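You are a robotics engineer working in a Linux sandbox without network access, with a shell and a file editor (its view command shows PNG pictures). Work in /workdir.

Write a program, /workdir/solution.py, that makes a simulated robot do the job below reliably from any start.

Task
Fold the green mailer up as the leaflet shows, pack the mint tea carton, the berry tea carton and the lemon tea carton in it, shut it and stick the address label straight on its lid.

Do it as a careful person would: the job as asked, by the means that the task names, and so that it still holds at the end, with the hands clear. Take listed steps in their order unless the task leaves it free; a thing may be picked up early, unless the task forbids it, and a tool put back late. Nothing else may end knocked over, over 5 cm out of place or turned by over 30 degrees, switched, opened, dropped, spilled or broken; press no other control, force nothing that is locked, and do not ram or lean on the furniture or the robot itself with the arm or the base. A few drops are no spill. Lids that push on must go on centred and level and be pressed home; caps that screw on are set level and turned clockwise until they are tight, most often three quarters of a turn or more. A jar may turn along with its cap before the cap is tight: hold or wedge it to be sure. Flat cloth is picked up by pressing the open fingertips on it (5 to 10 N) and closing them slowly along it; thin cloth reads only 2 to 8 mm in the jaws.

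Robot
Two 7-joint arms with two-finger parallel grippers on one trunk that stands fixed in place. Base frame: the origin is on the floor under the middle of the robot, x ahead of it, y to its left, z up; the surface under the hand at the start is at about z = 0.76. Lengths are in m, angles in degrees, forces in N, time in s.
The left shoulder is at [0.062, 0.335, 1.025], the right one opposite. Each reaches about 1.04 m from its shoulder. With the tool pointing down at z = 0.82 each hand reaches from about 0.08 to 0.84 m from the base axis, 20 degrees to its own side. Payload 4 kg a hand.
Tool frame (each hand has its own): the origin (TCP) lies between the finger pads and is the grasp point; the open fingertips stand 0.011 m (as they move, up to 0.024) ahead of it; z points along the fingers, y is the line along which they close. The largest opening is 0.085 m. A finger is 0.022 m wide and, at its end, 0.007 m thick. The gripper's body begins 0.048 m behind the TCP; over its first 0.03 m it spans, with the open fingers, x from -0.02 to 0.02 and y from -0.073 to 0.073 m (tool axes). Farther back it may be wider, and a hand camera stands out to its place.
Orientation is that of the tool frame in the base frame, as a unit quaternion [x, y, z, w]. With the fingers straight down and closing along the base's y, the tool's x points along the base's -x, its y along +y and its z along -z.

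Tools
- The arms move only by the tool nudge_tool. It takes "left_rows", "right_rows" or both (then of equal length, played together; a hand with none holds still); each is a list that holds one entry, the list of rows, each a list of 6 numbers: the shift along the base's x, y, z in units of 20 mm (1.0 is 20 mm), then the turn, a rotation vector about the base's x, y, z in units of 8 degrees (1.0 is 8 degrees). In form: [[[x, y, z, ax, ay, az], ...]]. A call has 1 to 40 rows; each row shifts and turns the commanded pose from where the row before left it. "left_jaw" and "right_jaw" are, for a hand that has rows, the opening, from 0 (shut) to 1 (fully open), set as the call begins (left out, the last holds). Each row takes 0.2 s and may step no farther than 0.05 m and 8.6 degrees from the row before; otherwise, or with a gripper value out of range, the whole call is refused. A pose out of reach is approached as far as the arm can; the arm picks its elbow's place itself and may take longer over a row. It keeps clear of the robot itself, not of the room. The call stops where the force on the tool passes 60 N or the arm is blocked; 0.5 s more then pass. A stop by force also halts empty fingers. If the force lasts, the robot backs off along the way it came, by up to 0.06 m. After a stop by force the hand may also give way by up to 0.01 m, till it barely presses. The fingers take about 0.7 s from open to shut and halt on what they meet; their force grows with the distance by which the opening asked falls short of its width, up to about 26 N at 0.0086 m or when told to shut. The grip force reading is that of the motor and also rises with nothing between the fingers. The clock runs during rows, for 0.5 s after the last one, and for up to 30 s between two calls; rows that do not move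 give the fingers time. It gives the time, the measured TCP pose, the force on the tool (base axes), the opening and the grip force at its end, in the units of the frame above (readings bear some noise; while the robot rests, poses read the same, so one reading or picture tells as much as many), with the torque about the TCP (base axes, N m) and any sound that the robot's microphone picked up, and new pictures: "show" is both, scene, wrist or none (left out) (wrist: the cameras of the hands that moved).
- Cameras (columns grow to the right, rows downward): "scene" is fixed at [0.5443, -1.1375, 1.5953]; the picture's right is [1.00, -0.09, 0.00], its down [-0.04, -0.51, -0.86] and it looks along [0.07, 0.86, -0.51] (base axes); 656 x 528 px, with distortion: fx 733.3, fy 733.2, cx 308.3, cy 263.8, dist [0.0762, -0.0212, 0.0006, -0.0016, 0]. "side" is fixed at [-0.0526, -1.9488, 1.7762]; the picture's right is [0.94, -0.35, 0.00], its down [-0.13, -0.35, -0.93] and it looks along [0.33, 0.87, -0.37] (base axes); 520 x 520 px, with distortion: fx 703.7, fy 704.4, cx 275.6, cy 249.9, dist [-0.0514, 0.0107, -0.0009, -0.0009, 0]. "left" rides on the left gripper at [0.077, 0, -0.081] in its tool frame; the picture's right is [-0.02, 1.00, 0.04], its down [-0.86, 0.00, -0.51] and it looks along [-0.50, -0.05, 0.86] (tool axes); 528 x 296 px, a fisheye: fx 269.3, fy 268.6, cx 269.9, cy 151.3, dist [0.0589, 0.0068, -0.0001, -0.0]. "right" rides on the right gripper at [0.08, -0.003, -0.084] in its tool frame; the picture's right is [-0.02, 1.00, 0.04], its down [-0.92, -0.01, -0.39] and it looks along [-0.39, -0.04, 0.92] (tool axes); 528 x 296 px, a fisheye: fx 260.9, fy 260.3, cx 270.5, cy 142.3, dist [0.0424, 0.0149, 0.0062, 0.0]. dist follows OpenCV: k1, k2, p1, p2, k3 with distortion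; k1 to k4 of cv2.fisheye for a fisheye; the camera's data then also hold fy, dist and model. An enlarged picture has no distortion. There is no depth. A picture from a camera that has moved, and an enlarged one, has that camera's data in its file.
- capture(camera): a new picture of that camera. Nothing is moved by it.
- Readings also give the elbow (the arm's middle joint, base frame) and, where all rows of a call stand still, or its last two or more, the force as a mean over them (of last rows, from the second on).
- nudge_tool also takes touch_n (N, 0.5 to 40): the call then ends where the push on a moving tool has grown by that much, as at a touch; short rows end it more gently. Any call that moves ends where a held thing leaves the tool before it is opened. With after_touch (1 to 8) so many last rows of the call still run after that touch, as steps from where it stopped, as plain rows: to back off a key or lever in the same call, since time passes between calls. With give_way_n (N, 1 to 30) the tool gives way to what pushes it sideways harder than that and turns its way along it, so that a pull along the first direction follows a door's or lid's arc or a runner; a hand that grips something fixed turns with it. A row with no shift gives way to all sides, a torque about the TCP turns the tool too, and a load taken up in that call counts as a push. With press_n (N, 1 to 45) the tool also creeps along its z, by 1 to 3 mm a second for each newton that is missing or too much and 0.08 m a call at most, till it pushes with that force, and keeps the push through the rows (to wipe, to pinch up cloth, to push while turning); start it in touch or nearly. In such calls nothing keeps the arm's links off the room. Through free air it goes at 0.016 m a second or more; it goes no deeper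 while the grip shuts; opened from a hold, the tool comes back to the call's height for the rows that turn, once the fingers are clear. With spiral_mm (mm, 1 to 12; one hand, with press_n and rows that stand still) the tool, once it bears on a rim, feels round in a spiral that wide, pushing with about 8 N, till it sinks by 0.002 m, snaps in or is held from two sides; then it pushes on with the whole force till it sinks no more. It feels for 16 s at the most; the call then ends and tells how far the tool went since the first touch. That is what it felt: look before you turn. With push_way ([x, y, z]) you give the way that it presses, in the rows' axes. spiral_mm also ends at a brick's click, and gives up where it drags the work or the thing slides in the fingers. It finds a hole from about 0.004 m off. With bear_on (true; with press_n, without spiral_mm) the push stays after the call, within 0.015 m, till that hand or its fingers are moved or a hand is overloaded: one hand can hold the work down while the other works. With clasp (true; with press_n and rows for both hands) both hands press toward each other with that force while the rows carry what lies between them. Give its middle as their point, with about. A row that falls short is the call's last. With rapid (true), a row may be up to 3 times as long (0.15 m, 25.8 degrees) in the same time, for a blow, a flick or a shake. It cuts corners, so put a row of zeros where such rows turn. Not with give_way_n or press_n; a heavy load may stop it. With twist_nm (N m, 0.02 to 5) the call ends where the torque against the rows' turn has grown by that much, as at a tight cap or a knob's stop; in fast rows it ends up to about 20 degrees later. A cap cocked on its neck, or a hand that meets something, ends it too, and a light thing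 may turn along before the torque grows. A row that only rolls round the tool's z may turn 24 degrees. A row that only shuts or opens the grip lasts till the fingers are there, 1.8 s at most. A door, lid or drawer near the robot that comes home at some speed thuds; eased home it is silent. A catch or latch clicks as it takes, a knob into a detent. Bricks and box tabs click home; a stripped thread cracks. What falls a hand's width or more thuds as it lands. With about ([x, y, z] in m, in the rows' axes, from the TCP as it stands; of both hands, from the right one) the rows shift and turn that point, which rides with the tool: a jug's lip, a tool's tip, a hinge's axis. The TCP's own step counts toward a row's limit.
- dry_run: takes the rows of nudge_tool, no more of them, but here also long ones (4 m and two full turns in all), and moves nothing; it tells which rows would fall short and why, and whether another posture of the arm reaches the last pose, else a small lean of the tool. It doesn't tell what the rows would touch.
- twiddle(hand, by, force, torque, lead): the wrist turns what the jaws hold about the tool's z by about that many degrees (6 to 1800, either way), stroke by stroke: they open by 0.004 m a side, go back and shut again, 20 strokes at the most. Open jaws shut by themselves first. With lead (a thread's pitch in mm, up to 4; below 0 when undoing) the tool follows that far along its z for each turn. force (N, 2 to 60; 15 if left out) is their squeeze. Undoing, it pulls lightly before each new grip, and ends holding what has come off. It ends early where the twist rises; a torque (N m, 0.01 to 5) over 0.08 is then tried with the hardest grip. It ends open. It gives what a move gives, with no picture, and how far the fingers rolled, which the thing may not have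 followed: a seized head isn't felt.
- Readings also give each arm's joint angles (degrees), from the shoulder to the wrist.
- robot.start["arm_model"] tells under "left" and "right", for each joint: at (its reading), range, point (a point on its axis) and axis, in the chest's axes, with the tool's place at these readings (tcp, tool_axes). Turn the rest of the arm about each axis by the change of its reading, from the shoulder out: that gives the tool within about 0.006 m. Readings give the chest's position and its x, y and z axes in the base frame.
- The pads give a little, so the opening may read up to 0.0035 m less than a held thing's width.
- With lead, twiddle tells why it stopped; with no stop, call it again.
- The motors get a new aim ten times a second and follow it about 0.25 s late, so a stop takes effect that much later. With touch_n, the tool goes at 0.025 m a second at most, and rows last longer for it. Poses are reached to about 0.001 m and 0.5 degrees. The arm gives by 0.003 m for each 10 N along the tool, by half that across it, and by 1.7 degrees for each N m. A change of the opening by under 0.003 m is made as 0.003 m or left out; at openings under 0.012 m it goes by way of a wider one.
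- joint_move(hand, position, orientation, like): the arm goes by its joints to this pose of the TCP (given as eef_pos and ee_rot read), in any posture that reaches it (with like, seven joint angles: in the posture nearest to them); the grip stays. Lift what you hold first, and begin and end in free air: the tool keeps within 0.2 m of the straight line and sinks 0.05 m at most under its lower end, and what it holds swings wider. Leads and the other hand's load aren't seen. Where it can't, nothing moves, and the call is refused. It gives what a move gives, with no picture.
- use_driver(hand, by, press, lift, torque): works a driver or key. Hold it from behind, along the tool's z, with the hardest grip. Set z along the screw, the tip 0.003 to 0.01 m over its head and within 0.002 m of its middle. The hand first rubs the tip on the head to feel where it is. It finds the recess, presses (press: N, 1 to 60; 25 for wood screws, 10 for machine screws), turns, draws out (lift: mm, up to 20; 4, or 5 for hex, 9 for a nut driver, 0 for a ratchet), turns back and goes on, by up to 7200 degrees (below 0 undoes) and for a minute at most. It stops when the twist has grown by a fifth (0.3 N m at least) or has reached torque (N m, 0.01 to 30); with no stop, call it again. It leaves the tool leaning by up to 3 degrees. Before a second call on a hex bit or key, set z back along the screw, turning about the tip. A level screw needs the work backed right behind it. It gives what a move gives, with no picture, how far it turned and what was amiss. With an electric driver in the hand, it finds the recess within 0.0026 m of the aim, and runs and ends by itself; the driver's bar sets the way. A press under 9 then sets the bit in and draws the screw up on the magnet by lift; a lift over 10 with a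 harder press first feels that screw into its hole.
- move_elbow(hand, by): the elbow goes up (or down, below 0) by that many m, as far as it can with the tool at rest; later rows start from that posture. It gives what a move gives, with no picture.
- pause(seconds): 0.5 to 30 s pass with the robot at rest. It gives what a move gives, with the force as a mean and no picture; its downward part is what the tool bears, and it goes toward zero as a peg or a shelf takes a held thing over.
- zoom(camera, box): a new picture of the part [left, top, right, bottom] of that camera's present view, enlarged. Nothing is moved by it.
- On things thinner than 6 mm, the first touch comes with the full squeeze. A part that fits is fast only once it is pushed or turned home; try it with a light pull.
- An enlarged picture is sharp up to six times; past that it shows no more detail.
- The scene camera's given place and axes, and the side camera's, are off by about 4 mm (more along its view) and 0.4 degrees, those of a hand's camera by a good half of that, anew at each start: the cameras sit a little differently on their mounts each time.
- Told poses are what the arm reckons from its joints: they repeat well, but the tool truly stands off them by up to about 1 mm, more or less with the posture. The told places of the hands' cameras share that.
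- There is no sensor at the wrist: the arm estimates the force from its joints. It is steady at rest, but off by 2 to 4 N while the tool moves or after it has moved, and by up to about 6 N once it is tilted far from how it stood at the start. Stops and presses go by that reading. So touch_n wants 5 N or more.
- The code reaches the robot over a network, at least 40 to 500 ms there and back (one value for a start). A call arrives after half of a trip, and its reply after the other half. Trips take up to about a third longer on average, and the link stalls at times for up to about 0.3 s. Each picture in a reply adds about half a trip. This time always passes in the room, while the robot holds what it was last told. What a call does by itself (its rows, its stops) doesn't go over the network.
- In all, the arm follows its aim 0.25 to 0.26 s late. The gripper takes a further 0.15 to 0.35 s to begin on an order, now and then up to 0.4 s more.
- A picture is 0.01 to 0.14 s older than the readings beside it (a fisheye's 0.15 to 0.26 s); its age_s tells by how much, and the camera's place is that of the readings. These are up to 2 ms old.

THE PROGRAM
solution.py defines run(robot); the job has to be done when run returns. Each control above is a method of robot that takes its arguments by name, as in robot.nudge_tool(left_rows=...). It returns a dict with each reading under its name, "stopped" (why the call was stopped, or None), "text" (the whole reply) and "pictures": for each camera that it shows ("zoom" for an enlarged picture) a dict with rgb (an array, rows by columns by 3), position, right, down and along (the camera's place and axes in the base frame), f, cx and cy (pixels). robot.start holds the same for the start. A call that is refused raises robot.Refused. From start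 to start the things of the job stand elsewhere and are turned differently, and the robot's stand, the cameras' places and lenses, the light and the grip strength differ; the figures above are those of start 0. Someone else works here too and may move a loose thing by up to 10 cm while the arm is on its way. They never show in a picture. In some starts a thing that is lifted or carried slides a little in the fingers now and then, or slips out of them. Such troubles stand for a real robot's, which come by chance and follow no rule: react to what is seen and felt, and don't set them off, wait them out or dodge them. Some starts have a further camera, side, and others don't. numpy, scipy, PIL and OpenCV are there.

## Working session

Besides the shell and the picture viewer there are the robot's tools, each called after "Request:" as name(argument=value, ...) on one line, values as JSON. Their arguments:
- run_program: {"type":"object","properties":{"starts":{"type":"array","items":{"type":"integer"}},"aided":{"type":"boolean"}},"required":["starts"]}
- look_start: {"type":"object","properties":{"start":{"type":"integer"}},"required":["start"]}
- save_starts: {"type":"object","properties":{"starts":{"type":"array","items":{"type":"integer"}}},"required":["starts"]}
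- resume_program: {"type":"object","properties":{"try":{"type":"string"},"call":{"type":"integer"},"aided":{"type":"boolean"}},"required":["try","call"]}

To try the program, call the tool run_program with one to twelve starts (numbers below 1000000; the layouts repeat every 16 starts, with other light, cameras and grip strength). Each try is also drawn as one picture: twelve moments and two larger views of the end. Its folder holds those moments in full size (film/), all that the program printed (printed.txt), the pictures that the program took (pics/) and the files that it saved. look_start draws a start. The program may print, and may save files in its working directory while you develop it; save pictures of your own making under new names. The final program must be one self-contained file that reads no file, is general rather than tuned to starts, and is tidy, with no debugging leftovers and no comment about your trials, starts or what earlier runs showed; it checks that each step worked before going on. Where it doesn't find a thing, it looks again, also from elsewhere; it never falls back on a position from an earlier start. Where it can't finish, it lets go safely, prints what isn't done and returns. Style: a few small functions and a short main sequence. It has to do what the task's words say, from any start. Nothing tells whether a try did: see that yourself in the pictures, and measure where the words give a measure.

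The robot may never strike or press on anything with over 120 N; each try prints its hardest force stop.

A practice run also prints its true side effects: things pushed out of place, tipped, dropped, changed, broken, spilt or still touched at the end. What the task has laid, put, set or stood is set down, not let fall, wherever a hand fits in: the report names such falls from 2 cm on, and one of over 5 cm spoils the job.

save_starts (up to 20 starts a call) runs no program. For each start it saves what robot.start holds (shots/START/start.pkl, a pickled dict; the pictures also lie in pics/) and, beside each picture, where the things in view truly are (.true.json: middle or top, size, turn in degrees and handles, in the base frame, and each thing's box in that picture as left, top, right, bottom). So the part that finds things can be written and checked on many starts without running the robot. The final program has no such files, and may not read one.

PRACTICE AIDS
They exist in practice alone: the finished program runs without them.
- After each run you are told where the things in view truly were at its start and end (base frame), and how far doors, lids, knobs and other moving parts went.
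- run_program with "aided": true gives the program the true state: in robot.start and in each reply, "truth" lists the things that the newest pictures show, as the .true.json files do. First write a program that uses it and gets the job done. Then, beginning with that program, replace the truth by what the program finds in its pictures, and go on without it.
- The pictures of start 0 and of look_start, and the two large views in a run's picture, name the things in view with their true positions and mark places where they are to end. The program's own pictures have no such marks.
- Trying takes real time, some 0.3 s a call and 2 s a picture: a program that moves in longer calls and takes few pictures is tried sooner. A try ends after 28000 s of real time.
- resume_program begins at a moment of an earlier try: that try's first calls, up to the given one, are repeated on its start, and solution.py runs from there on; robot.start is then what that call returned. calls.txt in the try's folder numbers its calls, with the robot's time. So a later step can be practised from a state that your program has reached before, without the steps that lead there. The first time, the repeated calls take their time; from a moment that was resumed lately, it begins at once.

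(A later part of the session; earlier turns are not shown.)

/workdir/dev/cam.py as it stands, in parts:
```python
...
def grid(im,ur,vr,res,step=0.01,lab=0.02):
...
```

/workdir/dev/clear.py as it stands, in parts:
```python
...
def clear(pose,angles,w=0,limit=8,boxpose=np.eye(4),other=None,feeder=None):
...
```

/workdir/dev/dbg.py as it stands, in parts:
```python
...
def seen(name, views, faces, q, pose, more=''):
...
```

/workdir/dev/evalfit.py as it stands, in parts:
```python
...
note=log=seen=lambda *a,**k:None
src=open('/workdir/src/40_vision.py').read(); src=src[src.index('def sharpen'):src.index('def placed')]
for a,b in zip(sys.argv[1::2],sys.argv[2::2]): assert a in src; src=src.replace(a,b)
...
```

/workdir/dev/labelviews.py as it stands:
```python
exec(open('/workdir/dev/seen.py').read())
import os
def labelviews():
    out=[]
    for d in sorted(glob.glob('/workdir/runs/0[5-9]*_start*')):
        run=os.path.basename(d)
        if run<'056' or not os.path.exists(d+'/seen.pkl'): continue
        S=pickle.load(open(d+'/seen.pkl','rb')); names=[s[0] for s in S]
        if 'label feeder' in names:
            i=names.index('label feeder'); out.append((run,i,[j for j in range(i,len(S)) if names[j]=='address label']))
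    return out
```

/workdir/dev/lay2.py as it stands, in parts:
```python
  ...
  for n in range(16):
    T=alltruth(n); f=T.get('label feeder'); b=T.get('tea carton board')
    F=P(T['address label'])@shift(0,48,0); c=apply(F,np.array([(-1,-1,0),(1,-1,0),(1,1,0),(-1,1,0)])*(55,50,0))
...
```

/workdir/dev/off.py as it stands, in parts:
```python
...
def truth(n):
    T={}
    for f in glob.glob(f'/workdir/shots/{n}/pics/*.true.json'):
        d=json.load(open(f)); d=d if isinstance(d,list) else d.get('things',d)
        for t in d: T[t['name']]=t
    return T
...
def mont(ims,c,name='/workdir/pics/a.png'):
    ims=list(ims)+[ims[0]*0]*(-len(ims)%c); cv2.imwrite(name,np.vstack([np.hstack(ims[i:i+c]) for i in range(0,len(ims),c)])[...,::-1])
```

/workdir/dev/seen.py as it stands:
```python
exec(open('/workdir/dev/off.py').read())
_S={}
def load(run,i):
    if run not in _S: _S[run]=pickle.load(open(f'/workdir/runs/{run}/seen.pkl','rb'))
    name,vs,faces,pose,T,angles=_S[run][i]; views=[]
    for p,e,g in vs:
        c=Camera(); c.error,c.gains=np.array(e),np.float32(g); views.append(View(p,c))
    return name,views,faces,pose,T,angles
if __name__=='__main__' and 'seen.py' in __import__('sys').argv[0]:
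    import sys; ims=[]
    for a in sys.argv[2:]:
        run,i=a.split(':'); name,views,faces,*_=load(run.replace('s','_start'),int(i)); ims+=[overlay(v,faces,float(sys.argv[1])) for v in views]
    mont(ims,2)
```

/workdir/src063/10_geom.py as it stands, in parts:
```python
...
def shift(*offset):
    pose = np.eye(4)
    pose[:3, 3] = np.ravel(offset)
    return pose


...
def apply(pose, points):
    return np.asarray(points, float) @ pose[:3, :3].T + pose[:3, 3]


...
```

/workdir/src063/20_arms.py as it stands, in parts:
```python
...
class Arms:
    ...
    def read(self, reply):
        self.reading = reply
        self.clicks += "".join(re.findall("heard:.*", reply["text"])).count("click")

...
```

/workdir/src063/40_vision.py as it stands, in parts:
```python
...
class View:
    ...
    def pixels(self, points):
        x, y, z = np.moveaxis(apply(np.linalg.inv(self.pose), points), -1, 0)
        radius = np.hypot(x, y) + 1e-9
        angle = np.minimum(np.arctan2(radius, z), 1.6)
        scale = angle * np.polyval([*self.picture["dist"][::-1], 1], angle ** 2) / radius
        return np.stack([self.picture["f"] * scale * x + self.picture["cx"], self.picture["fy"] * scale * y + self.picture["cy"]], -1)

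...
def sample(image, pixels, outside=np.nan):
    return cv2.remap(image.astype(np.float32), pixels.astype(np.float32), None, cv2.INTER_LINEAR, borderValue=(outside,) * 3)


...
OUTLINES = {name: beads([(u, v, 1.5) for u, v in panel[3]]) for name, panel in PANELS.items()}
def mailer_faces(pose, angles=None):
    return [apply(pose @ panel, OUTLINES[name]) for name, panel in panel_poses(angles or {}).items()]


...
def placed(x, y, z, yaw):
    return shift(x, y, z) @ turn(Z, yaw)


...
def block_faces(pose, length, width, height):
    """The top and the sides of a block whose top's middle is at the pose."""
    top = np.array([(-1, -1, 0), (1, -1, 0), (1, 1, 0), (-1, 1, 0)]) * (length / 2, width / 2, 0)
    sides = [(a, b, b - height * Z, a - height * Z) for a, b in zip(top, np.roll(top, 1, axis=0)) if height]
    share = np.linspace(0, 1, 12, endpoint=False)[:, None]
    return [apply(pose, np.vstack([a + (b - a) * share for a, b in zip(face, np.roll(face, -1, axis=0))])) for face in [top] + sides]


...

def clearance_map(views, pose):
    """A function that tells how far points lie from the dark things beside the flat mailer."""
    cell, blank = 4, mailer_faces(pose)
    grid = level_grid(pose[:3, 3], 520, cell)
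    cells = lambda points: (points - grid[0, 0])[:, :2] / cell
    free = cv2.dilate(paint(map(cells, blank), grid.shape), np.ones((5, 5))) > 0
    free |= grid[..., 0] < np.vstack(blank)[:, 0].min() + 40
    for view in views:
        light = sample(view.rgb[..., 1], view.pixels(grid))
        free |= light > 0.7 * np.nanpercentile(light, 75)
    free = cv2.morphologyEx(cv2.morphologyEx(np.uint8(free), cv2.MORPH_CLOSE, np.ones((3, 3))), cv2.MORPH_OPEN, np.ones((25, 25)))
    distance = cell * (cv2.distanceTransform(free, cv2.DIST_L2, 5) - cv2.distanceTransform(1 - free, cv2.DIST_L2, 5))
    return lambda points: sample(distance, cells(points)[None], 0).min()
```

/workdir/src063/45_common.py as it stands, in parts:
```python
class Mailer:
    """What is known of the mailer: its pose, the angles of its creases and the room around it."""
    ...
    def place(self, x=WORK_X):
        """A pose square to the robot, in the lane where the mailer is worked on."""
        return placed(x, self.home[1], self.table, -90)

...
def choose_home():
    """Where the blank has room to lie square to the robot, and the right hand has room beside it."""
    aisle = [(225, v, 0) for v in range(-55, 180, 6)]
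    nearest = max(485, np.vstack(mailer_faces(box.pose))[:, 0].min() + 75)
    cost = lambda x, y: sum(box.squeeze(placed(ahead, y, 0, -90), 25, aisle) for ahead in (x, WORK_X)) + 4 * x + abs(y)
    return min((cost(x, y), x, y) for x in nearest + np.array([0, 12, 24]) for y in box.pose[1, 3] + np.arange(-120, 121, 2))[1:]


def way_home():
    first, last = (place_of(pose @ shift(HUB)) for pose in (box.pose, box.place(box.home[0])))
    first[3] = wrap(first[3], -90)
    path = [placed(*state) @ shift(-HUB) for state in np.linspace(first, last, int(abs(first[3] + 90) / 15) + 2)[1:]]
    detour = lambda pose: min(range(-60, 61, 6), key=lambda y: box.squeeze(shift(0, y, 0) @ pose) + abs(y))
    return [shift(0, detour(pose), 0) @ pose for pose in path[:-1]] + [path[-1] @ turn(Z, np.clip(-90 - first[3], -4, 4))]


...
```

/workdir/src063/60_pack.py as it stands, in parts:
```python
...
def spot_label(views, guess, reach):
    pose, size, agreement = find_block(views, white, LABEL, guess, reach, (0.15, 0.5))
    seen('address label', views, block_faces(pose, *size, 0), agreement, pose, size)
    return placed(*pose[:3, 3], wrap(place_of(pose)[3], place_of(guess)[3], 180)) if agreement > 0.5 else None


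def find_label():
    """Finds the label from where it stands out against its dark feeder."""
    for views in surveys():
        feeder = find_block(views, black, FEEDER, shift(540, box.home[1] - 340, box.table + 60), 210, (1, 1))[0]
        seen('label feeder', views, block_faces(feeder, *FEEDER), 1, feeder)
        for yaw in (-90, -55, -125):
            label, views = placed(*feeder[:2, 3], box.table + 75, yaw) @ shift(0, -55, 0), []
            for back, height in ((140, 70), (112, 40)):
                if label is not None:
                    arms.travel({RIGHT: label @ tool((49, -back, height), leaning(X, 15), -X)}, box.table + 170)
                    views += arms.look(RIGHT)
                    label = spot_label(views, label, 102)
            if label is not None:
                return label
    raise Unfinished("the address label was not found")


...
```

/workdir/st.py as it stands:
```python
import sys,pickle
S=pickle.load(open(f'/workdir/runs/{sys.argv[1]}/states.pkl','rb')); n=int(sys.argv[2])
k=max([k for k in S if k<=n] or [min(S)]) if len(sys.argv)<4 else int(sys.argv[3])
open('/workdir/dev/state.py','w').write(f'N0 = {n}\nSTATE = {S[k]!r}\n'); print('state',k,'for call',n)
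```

View /workdir/pics/a.png

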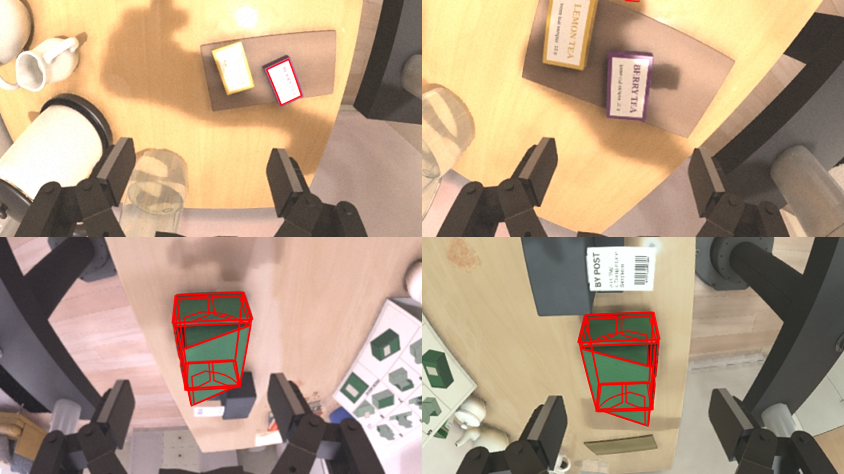

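```bash
cd /workdir
cat > dev/cmap.py <<'EOF'
import sys
exec(open('/workdir/dev/seen.py').read())
src=open('/workdir/src/40_vision.py').read(); src=src[src.index('def clearance_map'):].replace('def clearance_map','def cm2').replace('    return lambda','    return grid,free,lambda'); exec(src)
ims=[]
def rect(t): 
    return block_faces(placed(t['centre'][0]*1000,t['centre'][1]*1000,0,t['yaw']),t['size'][0]*1000,t['size'][1]*1000,0)[0]
for a in sys.argv[1:]:
    run=a.replace('s','_start'); name,views,faces,pose,*_=load(run,0); grid,free,cl=cm2(views,pose); box=Mailer(); box.pose,box.clearance=pose,cl; box.home=choose_home(); T=truth(int(run[9:])%16)
    top=np.nanmax([sample(v.rgb,v.pixels(grid)) for v in views],0); im=cv2.resize(np.uint8(np.clip(np.nan_to_num(top),0,255)),None,fx=2,fy=2)
    cv2.drawContours(im,cv2.findContours(cv2.resize(free,None,fx=2,fy=2),1,1)[0],-1,(255,0,0),1)
    px=lambda p:np.int32((p-grid[0,0])[:,:2]/2)
    for f in mailer_faces(box.place()): cv2.polylines(im,[px(f)],True,(0,0,255),1)
    for k in ('tea carton board','label feeder'):
        if k in T: cv2.polylines(im,[px(rect(T[k]))],True,(255,255,255),1)
    print(a,box.home); ims.append(im[:,120:420])
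mont(ims,len(ims))
EOF
python3 dev/cmap.py 063s9046 057s22 053s22 063s9064 2>/dev/null
```

```text
063s9046 (np.int64(485), np.float64(-90.59856203090837))
057s22 (np.int64(485), np.float64(-123.3478233383331))
053s22 (np.int64(485), np.float64(-121.53180007788295))
063s9064 (np.int64(485), np.float64(45.17738570254272))
```

View /workdir/pics/a.png

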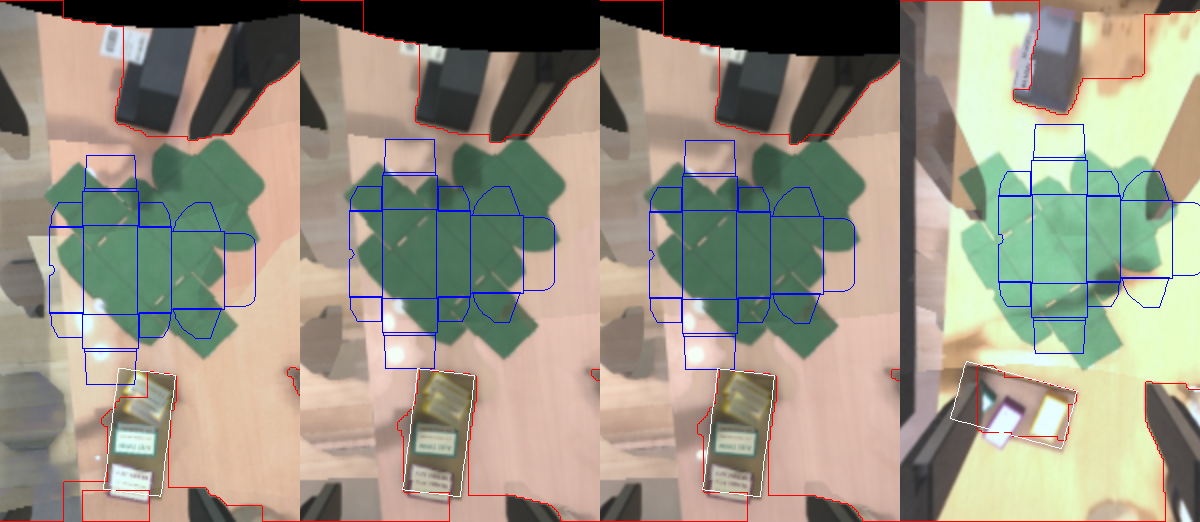

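```bash
cd /workdir && cat > dev/evalmap.py <<'EOF'
import sys,os
exec(open('/workdir/dev/seen.py').read())
from multiprocessing import Pool
src=open('/workdir/src/40_vision.py').read(); src=src[src.index('def clearance_map'):]
V=[]
for a,b in eval(sys.argv[1]):
    assert a in src; exec(src.replace(a,b)); V.append(clearance_map)
def sd(P,half,pts):
    d=np.abs(apply(np.linalg.inv(P),pts)[:,:2])-half; return (np.linalg.norm(np.maximum(d,0),axis=1)+np.minimum(d.max(1),0)).min()
def job(run):
    global box
    name,views,faces,pose,*_=load(run,0); _S.clear(); lay=int(run[9:])%16; T=truth(lay); P=lambda t:placed(t['centre'][0]*1000,t['centre'][1]*1000,0,t['yaw']); out=[]
    if 'tea carton board' not in T: return lay,None
    B=T['tea carton board']; pts=np.vstack(list(OUTLINES.values()))
    for cm in V:
        box=Mailer(); box.pose,box.clearance=pose,cm(views,pose); box.home=choose_home(); W=way_home()
        p=np.vstack([apply(q,pts) for q in W+[box.place()]])
        out.append((box.home[1],sd(P(B),np.multiply(B['size'][:2],500),p),sd(P(T['address label'])@shift(0,55,0),(60,52),p) if 'address label' in T else 99))
    return lay,out
runs=[os.path.basename(d) for d in sorted(glob.glob('/workdir/runs/0[5-9]*_start*')) if os.path.basename(d)[:3] in ('053','054','056','057','062','063') and os.path.exists(d+'/seen.pkl')]
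R=Pool(2).map(job,runs)
for lay in range(16):
    r=np.array([o for l,o in R if l==lay and o])
    if len(r): print(lay,len(r),' | '.join('y %.0f..%.0f board %.0f feeder %.0f'%(r[:,k,0].min(),r[:,k,0].max(),r[:,k,1].min(),r[:,k,2].min()) for k in range(len(V))))
EOF
python3 dev/evalmap.py "[('0.7 *','0.7 *'),('np.ones((3, 3))','np.ones((1, 1))')]" 2>&1 | grep -v Warn; grep "see mailer" runs/057_start22/log.txt | awk '{print $6,$7,$8,$9,$10}' | cut -c1-30 | uniq | head -24 | tr '\n' ';'
```

```text
0 3 y 60..60 board 49 feeder 24 | y 60..60 board 49 feeder 24
1 2 y -75..-72 board 15 feeder 61 | y -75..-66 board 9 feeder 61
2 5 y 115..117 board 9 feeder 17 | y 115..116 board 10 feeder 17
3 2 y 39..42 board 27 feeder 22 | y 42..43 board 26 feeder 25
4 3 y -1..1 board 40 feeder 41 | y -1..1 board 40 feeder 41
5 3 y 42..42 board 22 feeder 27 | y 42..42 board 22 feeder 27
6 4 y -123..-91 board -29 feeder 28 | y -125..-122 board -1 feeder 27
7 3 y 0..0 board 72 feeder 70 | y -12..0 board 72 feeder 58
8 3 y 45..54 board 28 feeder 21 | y 54..69 board 18 feeder 30
9 2 y 41..41 board 17 feeder 22 | y 41..41 board 17 feeder 22
11 2 y 57..60 board 18 feeder 22 | y 57..58 board 18 feeder 22
12 1 y 7..7 board 39 feeder 33 | y 1..1 board 41 feeder 35
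13 4 y -1..1 board 73 feeder 41 | y -1..1 board 73 feeder 41
14 3 y 63..67 board 11 feeder 18 | y 47..67 board 11 feeder 2
15 2 y 11..11 board 11 feeder 10 | y 11..11 board 11 feeder 10
[ 580.1 -111.3 761.9 -134.3];[ 580. -111.5 763. -134.4];[ 509.7 -121.2 763. -100.8];[ 498.5 -121.6 763. -93.7];[ 498.3 -122. 763.2 -93.7];[ 498.4 -122. 763.2 -93.7];[ 522.1 -123.7 763.2 -89.9];[ 522.1 -121.2 763.2 -89.9];[ 520. -122.4 763.2 -89.9];[ 520.5 -122.6 763.2 -90.;[ 520.6 -122. 763.2 -90.;[ 520.6 -122.1 763.2 -90.;[ 520.8 -122.4 763.2 -89.8];[ 520.3 -122. 763.2 -89.9];[ 518.6 -118.8 763.2 -90.3];[ 518.9 -118.9 763.2 -89.8];[ 518.8 -118.8 763.2 -89.8];[ 518.8 -121. 763.2 -89.6];[ 518.8 -118.8 763.2 -89.8];[575.4 -8. 763.2 -90.6] err;[575.7 -8.1 763.2 -90.6] err;[575.5 -7.8 763.2 -90.7] err;[575.4 -5.9 763.2 -90.9] err;[575.4 -6.5 763.2 -90.6] err;
```

```bash
cd /workdir && cat > /tmp/t.py <<'EOF'
import pickle,numpy as np
for run in ('057_start22','053_start22'):
    S=pickle.load(open(f'/workdir/runs/{run}/seen.pkl','rb')); last=None
    for i,s in enumerate(S):
        t=s[4].get('tea carton board')
        if t and (t['centre'],t['yaw'])!=last: last=(t['centre'],t['yaw']); print(run,i,s[0][:6],last,t['size'] if i==0 else '')
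EOF
python3 /tmp/t.py; grep -E "\[(7|8|11|12|13|14|17|20|21)\] see" runs/057_start22/log.txt | sed -E 's/err.*tilt [0-9]+//' | cut -c1-100
```

```text
057_start22 0 mailer ([0.578, 0.234, 0.767], 7.0) [0.115, 0.244, 0.008]
057_start22 21 mint t ([0.557, 0.252, 0.767], -4.0) 
053_start22 0 mailer ([0.578, 0.234, 0.767], 7.0) [0.115, 0.244, 0.008]
053_start22 22 mint t ([0.553, 0.259, 0.767], -6.0) 
#75 [7] see mailer q=0.88 [ 522.1 -123.7  763.2  -89.9]  F=84 B=75 lid=-30 | 
#75 [8] see mailer q=0.88 [ 522.1 -123.7  763.2  -89.9]  F=84 B=74 lid=-30 | 
#130 [11] see mailer q=0.91 [ 520.5 -122.6  763.2  -90. ]  F=85 B=71 lid=-28 | 
#148 [12] see mailer q=0.82 [ 520.6 -122.   763.2  -90. ]  F=85 B=70 lid=-27 Lo=46 | Lo=44
#148 [13] see mailer q=0.81 [ 520.6 -122.1  763.2  -90. ]  F=85 B=70 lid=-27 Lo=46 | Lo=44
#148 [14] see mailer q=0.80 [ 520.6 -122.1  763.2  -90. ]  F=85 B=70 lid=-27 Lo=45 | Lo=44
#166 [17] see mailer q=0.73 [ 520.3 -122.   763.2  -89.9]  F=85 B=69 lid=-27 Lo=45 Ro=38 | Lo=44 Ro=
#229 [20] see mailer q=0.87 [ 518.8 -118.8  763.2  -89.8]  lid=-29 | 
#232 [21] see mint te q=1.00 [-377.8   29.2   25.1   83.4]  size 82x49 [71.8 39.6]
```

```bash
cd /workdir && wc -l src/*.py && cat mk.sh && cat strip.py && cat ed.py
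```

```text
   74 src/10_geom.py
  148 src/20_arms.py
   45 src/30_model.py
  245 src/40_vision.py
  211 src/45_common.py
  314 src/50_fold.py
  178 src/60_pack.py
   24 src/70_main.py
 1239 total
#!/bin/bash
# mk.sh EXP [TRY CALL [STATEKEY]]
cd /workdir
if [ -n "$2" ]; then python3 st.py $2 $3 $4; else echo "STATE = None" > dev/state.py; fi
cat src/*.py dev/dbg.py dev/state.py dev/$1.py > solution.py; python3 -m py_compile solution.py
"""builds the final program (src/*.py without the debug calls) into the file named"""
import glob, re, sys, ast
src = ''.join(open(f).read() for f in sorted(glob.glob('/workdir/src/*.py')))
lines = src.split('\n')
cuts = [n for n in ast.walk(ast.parse(src)) if isinstance(n, ast.Expr) and isinstance(n.value, ast.Call) and getattr(n.value.func, 'id', '') in ('note', 'seen', 'log', 'snap')]
for n in sorted(cuts, key=lambda n: (-n.lineno, -n.col_offset)):
    assert n.lineno == n.end_lineno
    l = lines[n.lineno - 1]; assert not l[n.end_col_offset:].strip(), l
    rest = l[:n.col_offset].rstrip().rstrip(';')
    if rest.strip(): lines[n.lineno - 1] = rest
    else: del lines[n.lineno - 1]
out = '\n'.join(lines); ast.parse(out)
open(sys.argv[1], 'w').write(out); print(len(lines), 'lines')
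def sub(p,*pairs):
    p='/workdir/'+p; s=open(p).read()
    for a,b in zip(pairs[::2],pairs[1::2]):
        assert s.count(a)==1,(p,a,s.count(a)); s=s.replace(a,b)
    open(p,'w').write(s)
```

```bash
cd /workdir && cat src/10_geom.py src/20_arms.py src/30_model.py
```

```text
import contextlib
import re

import cv2
import numpy as np
from scipy.spatial.transform import Rotation

LEFT, RIGHT = -1, 1
NAME = {LEFT: "left", RIGHT: "right"}
X, Y, Z = np.eye(3)
TIP, WRIST = 24.0, (0, 0, -309)


def sin(degrees):
    return np.sin(np.radians(degrees))


def cos(degrees):
    return np.cos(np.radians(degrees))


def bearing(vector):
    return np.degrees(np.arctan2(vector[1], vector[0]))


def wrap(degrees, near=0, period=360):
    return (degrees - near + period / 2) % period - period / 2 + near


def unit(vector):
    return np.asarray(vector, float) / np.linalg.norm(vector)


def shift(*offset):
    pose = np.eye(4)
    pose[:3, 3] = np.ravel(offset)
    return pose


def turn(axis, degrees, about=(0, 0, 0)):
    pose = np.eye(4)
    pose[:3, :3] = Rotation.from_rotvec(unit(axis) * np.radians(degrees)).as_matrix()
    return shift(about) @ pose @ shift(np.negative(about))


def apply(pose, points):
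    return np.asarray(points, float) @ pose[:3, :3].T + pose[:3, 3]


def apart(pose, other):
    return np.linalg.norm((pose - other)[:3, 3])


def tool(place, along=-Z, camera=-Y, point=(0, 0, TIP)):
    """The tool pose with its fingers `along`, its camera toward `camera` and its `point` at `place`."""
    z = unit(along)
    x = unit(camera - z * np.dot(camera, z))
    pose = np.eye(4)
    pose[:3, :3] = np.column_stack([x, np.cross(z, x), z])
    return shift(place) @ pose @ shift(np.negative(point))


def fingertip(opening):
    """How far the fingertips stand ahead of the TCP."""
    return np.interp(opening, [0, 30, 51, 70, 85], [24, 23.5, 21, 16, 11])


def leaning(toward, degrees):
    """The direction of the fingers of a hand that leans `toward` a level direction."""
    return -unit(toward) * sin(degrees) - Z * cos(degrees)


def steps(first, last, size):
    return np.linspace(first, last, int(np.ceil(abs(last - first) / size)) + 1)


class Unfinished(Exception):
    """A step did not work."""


DOWN = Rotation.from_matrix(tool((0, 0, 0), camera=X)[:3, :3])


def lean_and_heading(pose, near):
    """Splits a tool's turn into its lean and the heading of its camera, taken within half a turn of `near`."""
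    axis = np.cross(-Z, pose[:3, 2])
    lean = axis / (np.linalg.norm(axis) + 1e-9) * np.arccos(np.clip(-pose[2, 2], -1, 1))
    heading = bearing(Rotation.from_rotvec(-lean).apply(pose[:3, 0]))
    return np.r_[lean, np.radians(wrap(heading, near))]


def row(first, last):
    spin = Rotation.from_matrix(last[:3, :3] @ first[:3, :3].T).as_rotvec(degrees=True)
    return np.r_[(last[:3, 3] - first[:3, 3]) / 20, spin / 8]


def advance(pose, step):
    moved = shift(step[:3] * 20) @ pose
    moved[:3, :3] = Rotation.from_rotvec(step[3:] * 8, degrees=True).as_matrix() @ pose[:3, :3]
    return moved


def shoulder(hand):
    return np.array([62, -335 * hand, 1025])


def wrist_reach(hand, pose):
    return np.linalg.norm(apply(pose, WRIST) - shoulder(hand))


def within_reach(hand, pose):
    """Leans a pose toward the shoulder as far as the arm's length demands."""
    inward = shoulder(hand) - pose[:3, 3]
    poses = (turn(np.cross(Z, inward), angle, pose[:3, 3]) @ pose for angle in range(45))
    return next((pose for pose in poses if wrist_reach(hand, pose) < 715), pose)


class Arms:
    """Both arms, moved along lists of tool poses, and their cameras."""

    def __init__(self, robot):
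        self.robot, self.reading, self.clicks = robot, robot.start, 0
        self.aim = {hand: self.pose(hand) for hand in NAME}
        self.holding, self.exits = {hand: False for hand in NAME}, {}
        self.cameras = {hand: Camera() for hand in NAME}

    def read(self, reply):
        self.reading = reply
        self.clicks += "".join(re.findall("heard:.*", reply["text"])).count("click")

    def pose(self, hand):
        pose = shift(np.multiply(self.reading[NAME[hand] + "_eef_pos"], 1000))
        pose[:3, :3] = Rotation.from_quat(self.reading[NAME[hand] + "_ee_rot"]).as_matrix()
        return pose

    def force(self, hand):
        return np.array(self.reading[NAME[hand] + "_contact_force"])

    def opening(self, hand):
        return self.reading[NAME[hand] + "_gripper_width"] * 1000

    def track(self, paths, stride):
        """Splits the paths into steps that are short enough for one row each."""
        track = [self.aim]
        for goals in zip(*paths.values()):
            start = track[-1]
            legs = {hand: row(start[hand], goal) for hand, goal in zip(paths, goals)}
            count = int(max(max(np.linalg.norm(leg[:3]) * 20 / stride, np.linalg.norm(leg[3:])) for leg in legs.values()) - 1e-6) + 1
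            track += [{hand: advance(start[hand], leg * (n + 1) / count) for hand, leg in legs.items()} for n in range(count)]
        return track[1:]

    def move_both(self, paths, stride=30, jaw=None, loaded=False, **options):
        """Follows the paths together and tells whether a touch ended the motion.

        The rows start from the measured pose, or from the last aim where the hand is `loaded` on purpose."""
        if not loaded:
            self.aim.update({hand: self.pose(hand) for hand in paths})
        if jaw is not None:
            options.update({NAME[hand] + "_jaw": float(min(jaw / 85, 1)) for hand in paths})
            self.holding.update(dict.fromkeys(paths, False))
        track = self.track(paths, stride)
        while track:
            legs = list(zip([self.aim] + track, track[:40]))
            rows = {NAME[hand] + "_rows": [[row(a[hand], b[hand]).tolist() for a, b in legs]] for hand in paths}
            self.read(self.robot.nudge_tool(**rows, **options))
            stop = self.reading["stopped"]
            self.aim.update({hand: self.pose(hand) for hand in paths} if stop or "press_n" in options else legs[-1][1])
            if stop and "left the tool" in stop:
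                if any(self.holding[hand] for hand in paths):
                    self.holding.update(dict.fromkeys(paths, False))
                    raise Unfinished("something slipped out of the fingers")
            elif stop and "touch_n" in options:
                return True
            elif stop or "out of reach" in self.reading["text"] and any(apart(self.aim[hand], self.pose(hand)) > 30 for hand in paths):
                raise Unfinished("a hand could not get where it had to")
            done = int(re.search(r"in row (\d+)", self.reading["text"])[1]) if stop else 40
            track = self.track({hand: [poses[hand] for poses in track[done:]] for hand in paths}, stride)
        return False

    def move(self, hand, path, **options):
        return self.move_both({hand: path}, **options)

    def route(self, hand, goal, height, count=9):
        """The way to a pose: up to `height`, across while the wrist turns within its range, and down."""
        start = self.pose(hand)
        wound = bearing(start[:3, 3] - shoulder(hand)) + hand * self.reading[NAME[hand] + "_joint angles"][6]
        ends = [np.r_[lean_and_heading(pose, near), pose[:2, 3], max(pose[2, 3], height)] for pose, near in ((start, wound), (goal, 35 * hand))]
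        path = []
        for state in np.linspace(*ends, count):
            path.append(shift(state[4:]))
            path[-1][:3, :3] = (Rotation.from_rotvec(state[:3]) * Rotation.from_rotvec(state[3] * Z) * DOWN).as_matrix()
        return [within_reach(hand, pose) for pose in path] + [goal]

    def travel(self, goals, height, **options):
        self.move_both({hand: self.route(hand, goal, height) for hand, goal in goals.items()}, **options)

    def settle(self, hand):
        """Brings the elbow back up and a little outward, as it drifts whenever the wrist turns."""
        name, pose = NAME[hand], self.pose(hand)
        azimuth = bearing(apply(pose, WRIST) - shoulder(hand))
        like = [hand * azimuth - 16, 25, -30, 85, 0, 75, hand * wrap(bearing(pose[:, 0]) - azimuth) - 12]
        if abs(self.reading[name + "_joint angles"][2] - like[2]) > 12:
            with contextlib.suppress(self.robot.Refused):
                self.read(self.robot.joint_move(hand=name, position=self.reading[name + "_eef_pos"], orientation=self.reading[name + "_ee_rot"], like=like))

    def spread_elbows(self):
        """Lowers both elbows outward, so that they stay apart when the hands work close together."""
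        for name in NAME.values():
            with contextlib.suppress(self.robot.Refused):
                self.read(self.robot.move_elbow(hand=name, by=1.19 - self.reading[name + "_elbow"][2]))

    def grip(self, hand, opening):
        self.move(hand, [self.aim[hand]], jaw=opening, loaded=True)
        self.holding[hand] = self.opening(hand) > opening + 0.2 and self.reading[NAME[hand] + "_grasp_force"] > 3
        return self.opening(hand)

    def wait(self, seconds):
        self.read(self.robot.pause(seconds=seconds))

    def look(self, *hands):
        self.wait(0.5)
        return [View(self.robot.capture(camera=NAME[hand])["pictures"][NAME[hand]], self.cameras[hand]) for hand in hands]


FRONT, BACK, LID, TUCK = (np.array([0, v, 1.5]) for v in (-54, 54, 122, 226.7))
HUB, WORK_X = np.array([0, 40, 0]), 520
LABEL_PLACE = shift(20, 2, 70)
CARTON, LABEL, FEEDER = (71, 40, 0), (50, 70, 0), (120, 105, 60)


def mirrored(half):
    return half + [(-u, v) for u, v in half[::-1]]


def blank():
    """The mailer's panels as they lie flat: name -> (parent, point on the crease, its axis, outline)."""
    panels = {
        "base": (None, None, None, mirrored([(88.2, -54), (88.2, 54)])),
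        "front": ("base", FRONT, -X, mirrored([(0, -111.5), (7, -114.5), (10, -121.5), (86.3, -121.5), (86.3, -54)])),
        "back": ("base", BACK, X, mirrored([(86.3, 54), (86.3, 122)])),
        "lid": ("back", LID, X, mirrored([(78, 122), (78, 226.7)])),
        "tuck": ("lid", TUCK, X, mirrored([(72.7, 226.7), (72.7, 268), (69.8, 279), (61.7, 287), (50.7, 290)])),
    }
    sides = {
        "front ear": ("front", 84.8, [(84.8, -57), (135, -57), (135, -104.5), (110, -118), (84.8, -120)]),
        "back ear": ("back", 84.8, [(84.8, 57), (135, 57), (135, 104.5), (110, 118), (84.8, 120)]),
        "outer": ("base", 88.2, [(88.2, -55.5), (156.3, -55.5), (156.3, 55.5), (88.2, 55.5)]),
        "top": ("outer", 156.3, [(156.3, -52), (163, -52), (163, 52), (156.3, 52)]),
        "inner": ("top", 163, [(163, -51.5), (229, -48.3), (229, 48.3), (163, 51.5)]),
        "wing": ("lid", 76.6, [(76.6, 125), (95, 130), (108, 137), (120, 148), (136, 169), (136, 199.5), (76.6, 221)]),
    }
    for side in NAME:
        for name, (parent, crease, outline) in sides.items():
            parent = parent if parent in panels else (parent, side)
            panels[name, side] = (parent, (side * crease, 0, 1.5), -side * Y, [(side * u, v) for u, v in outline])
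    return panels


PANELS = blank()
LOOSE = ["front", "back", "lid", "tuck"] + [(name, side) for name in ("outer", "wing") for side in NAME]


def panel_poses(angles):
    poses = {}
    for name, (parent, crease, axis, _) in PANELS.items():
        poses[name] = poses[parent] @ turn(axis, angles.get(name, 0), crease) if parent else np.eye(4)
    return poses
```

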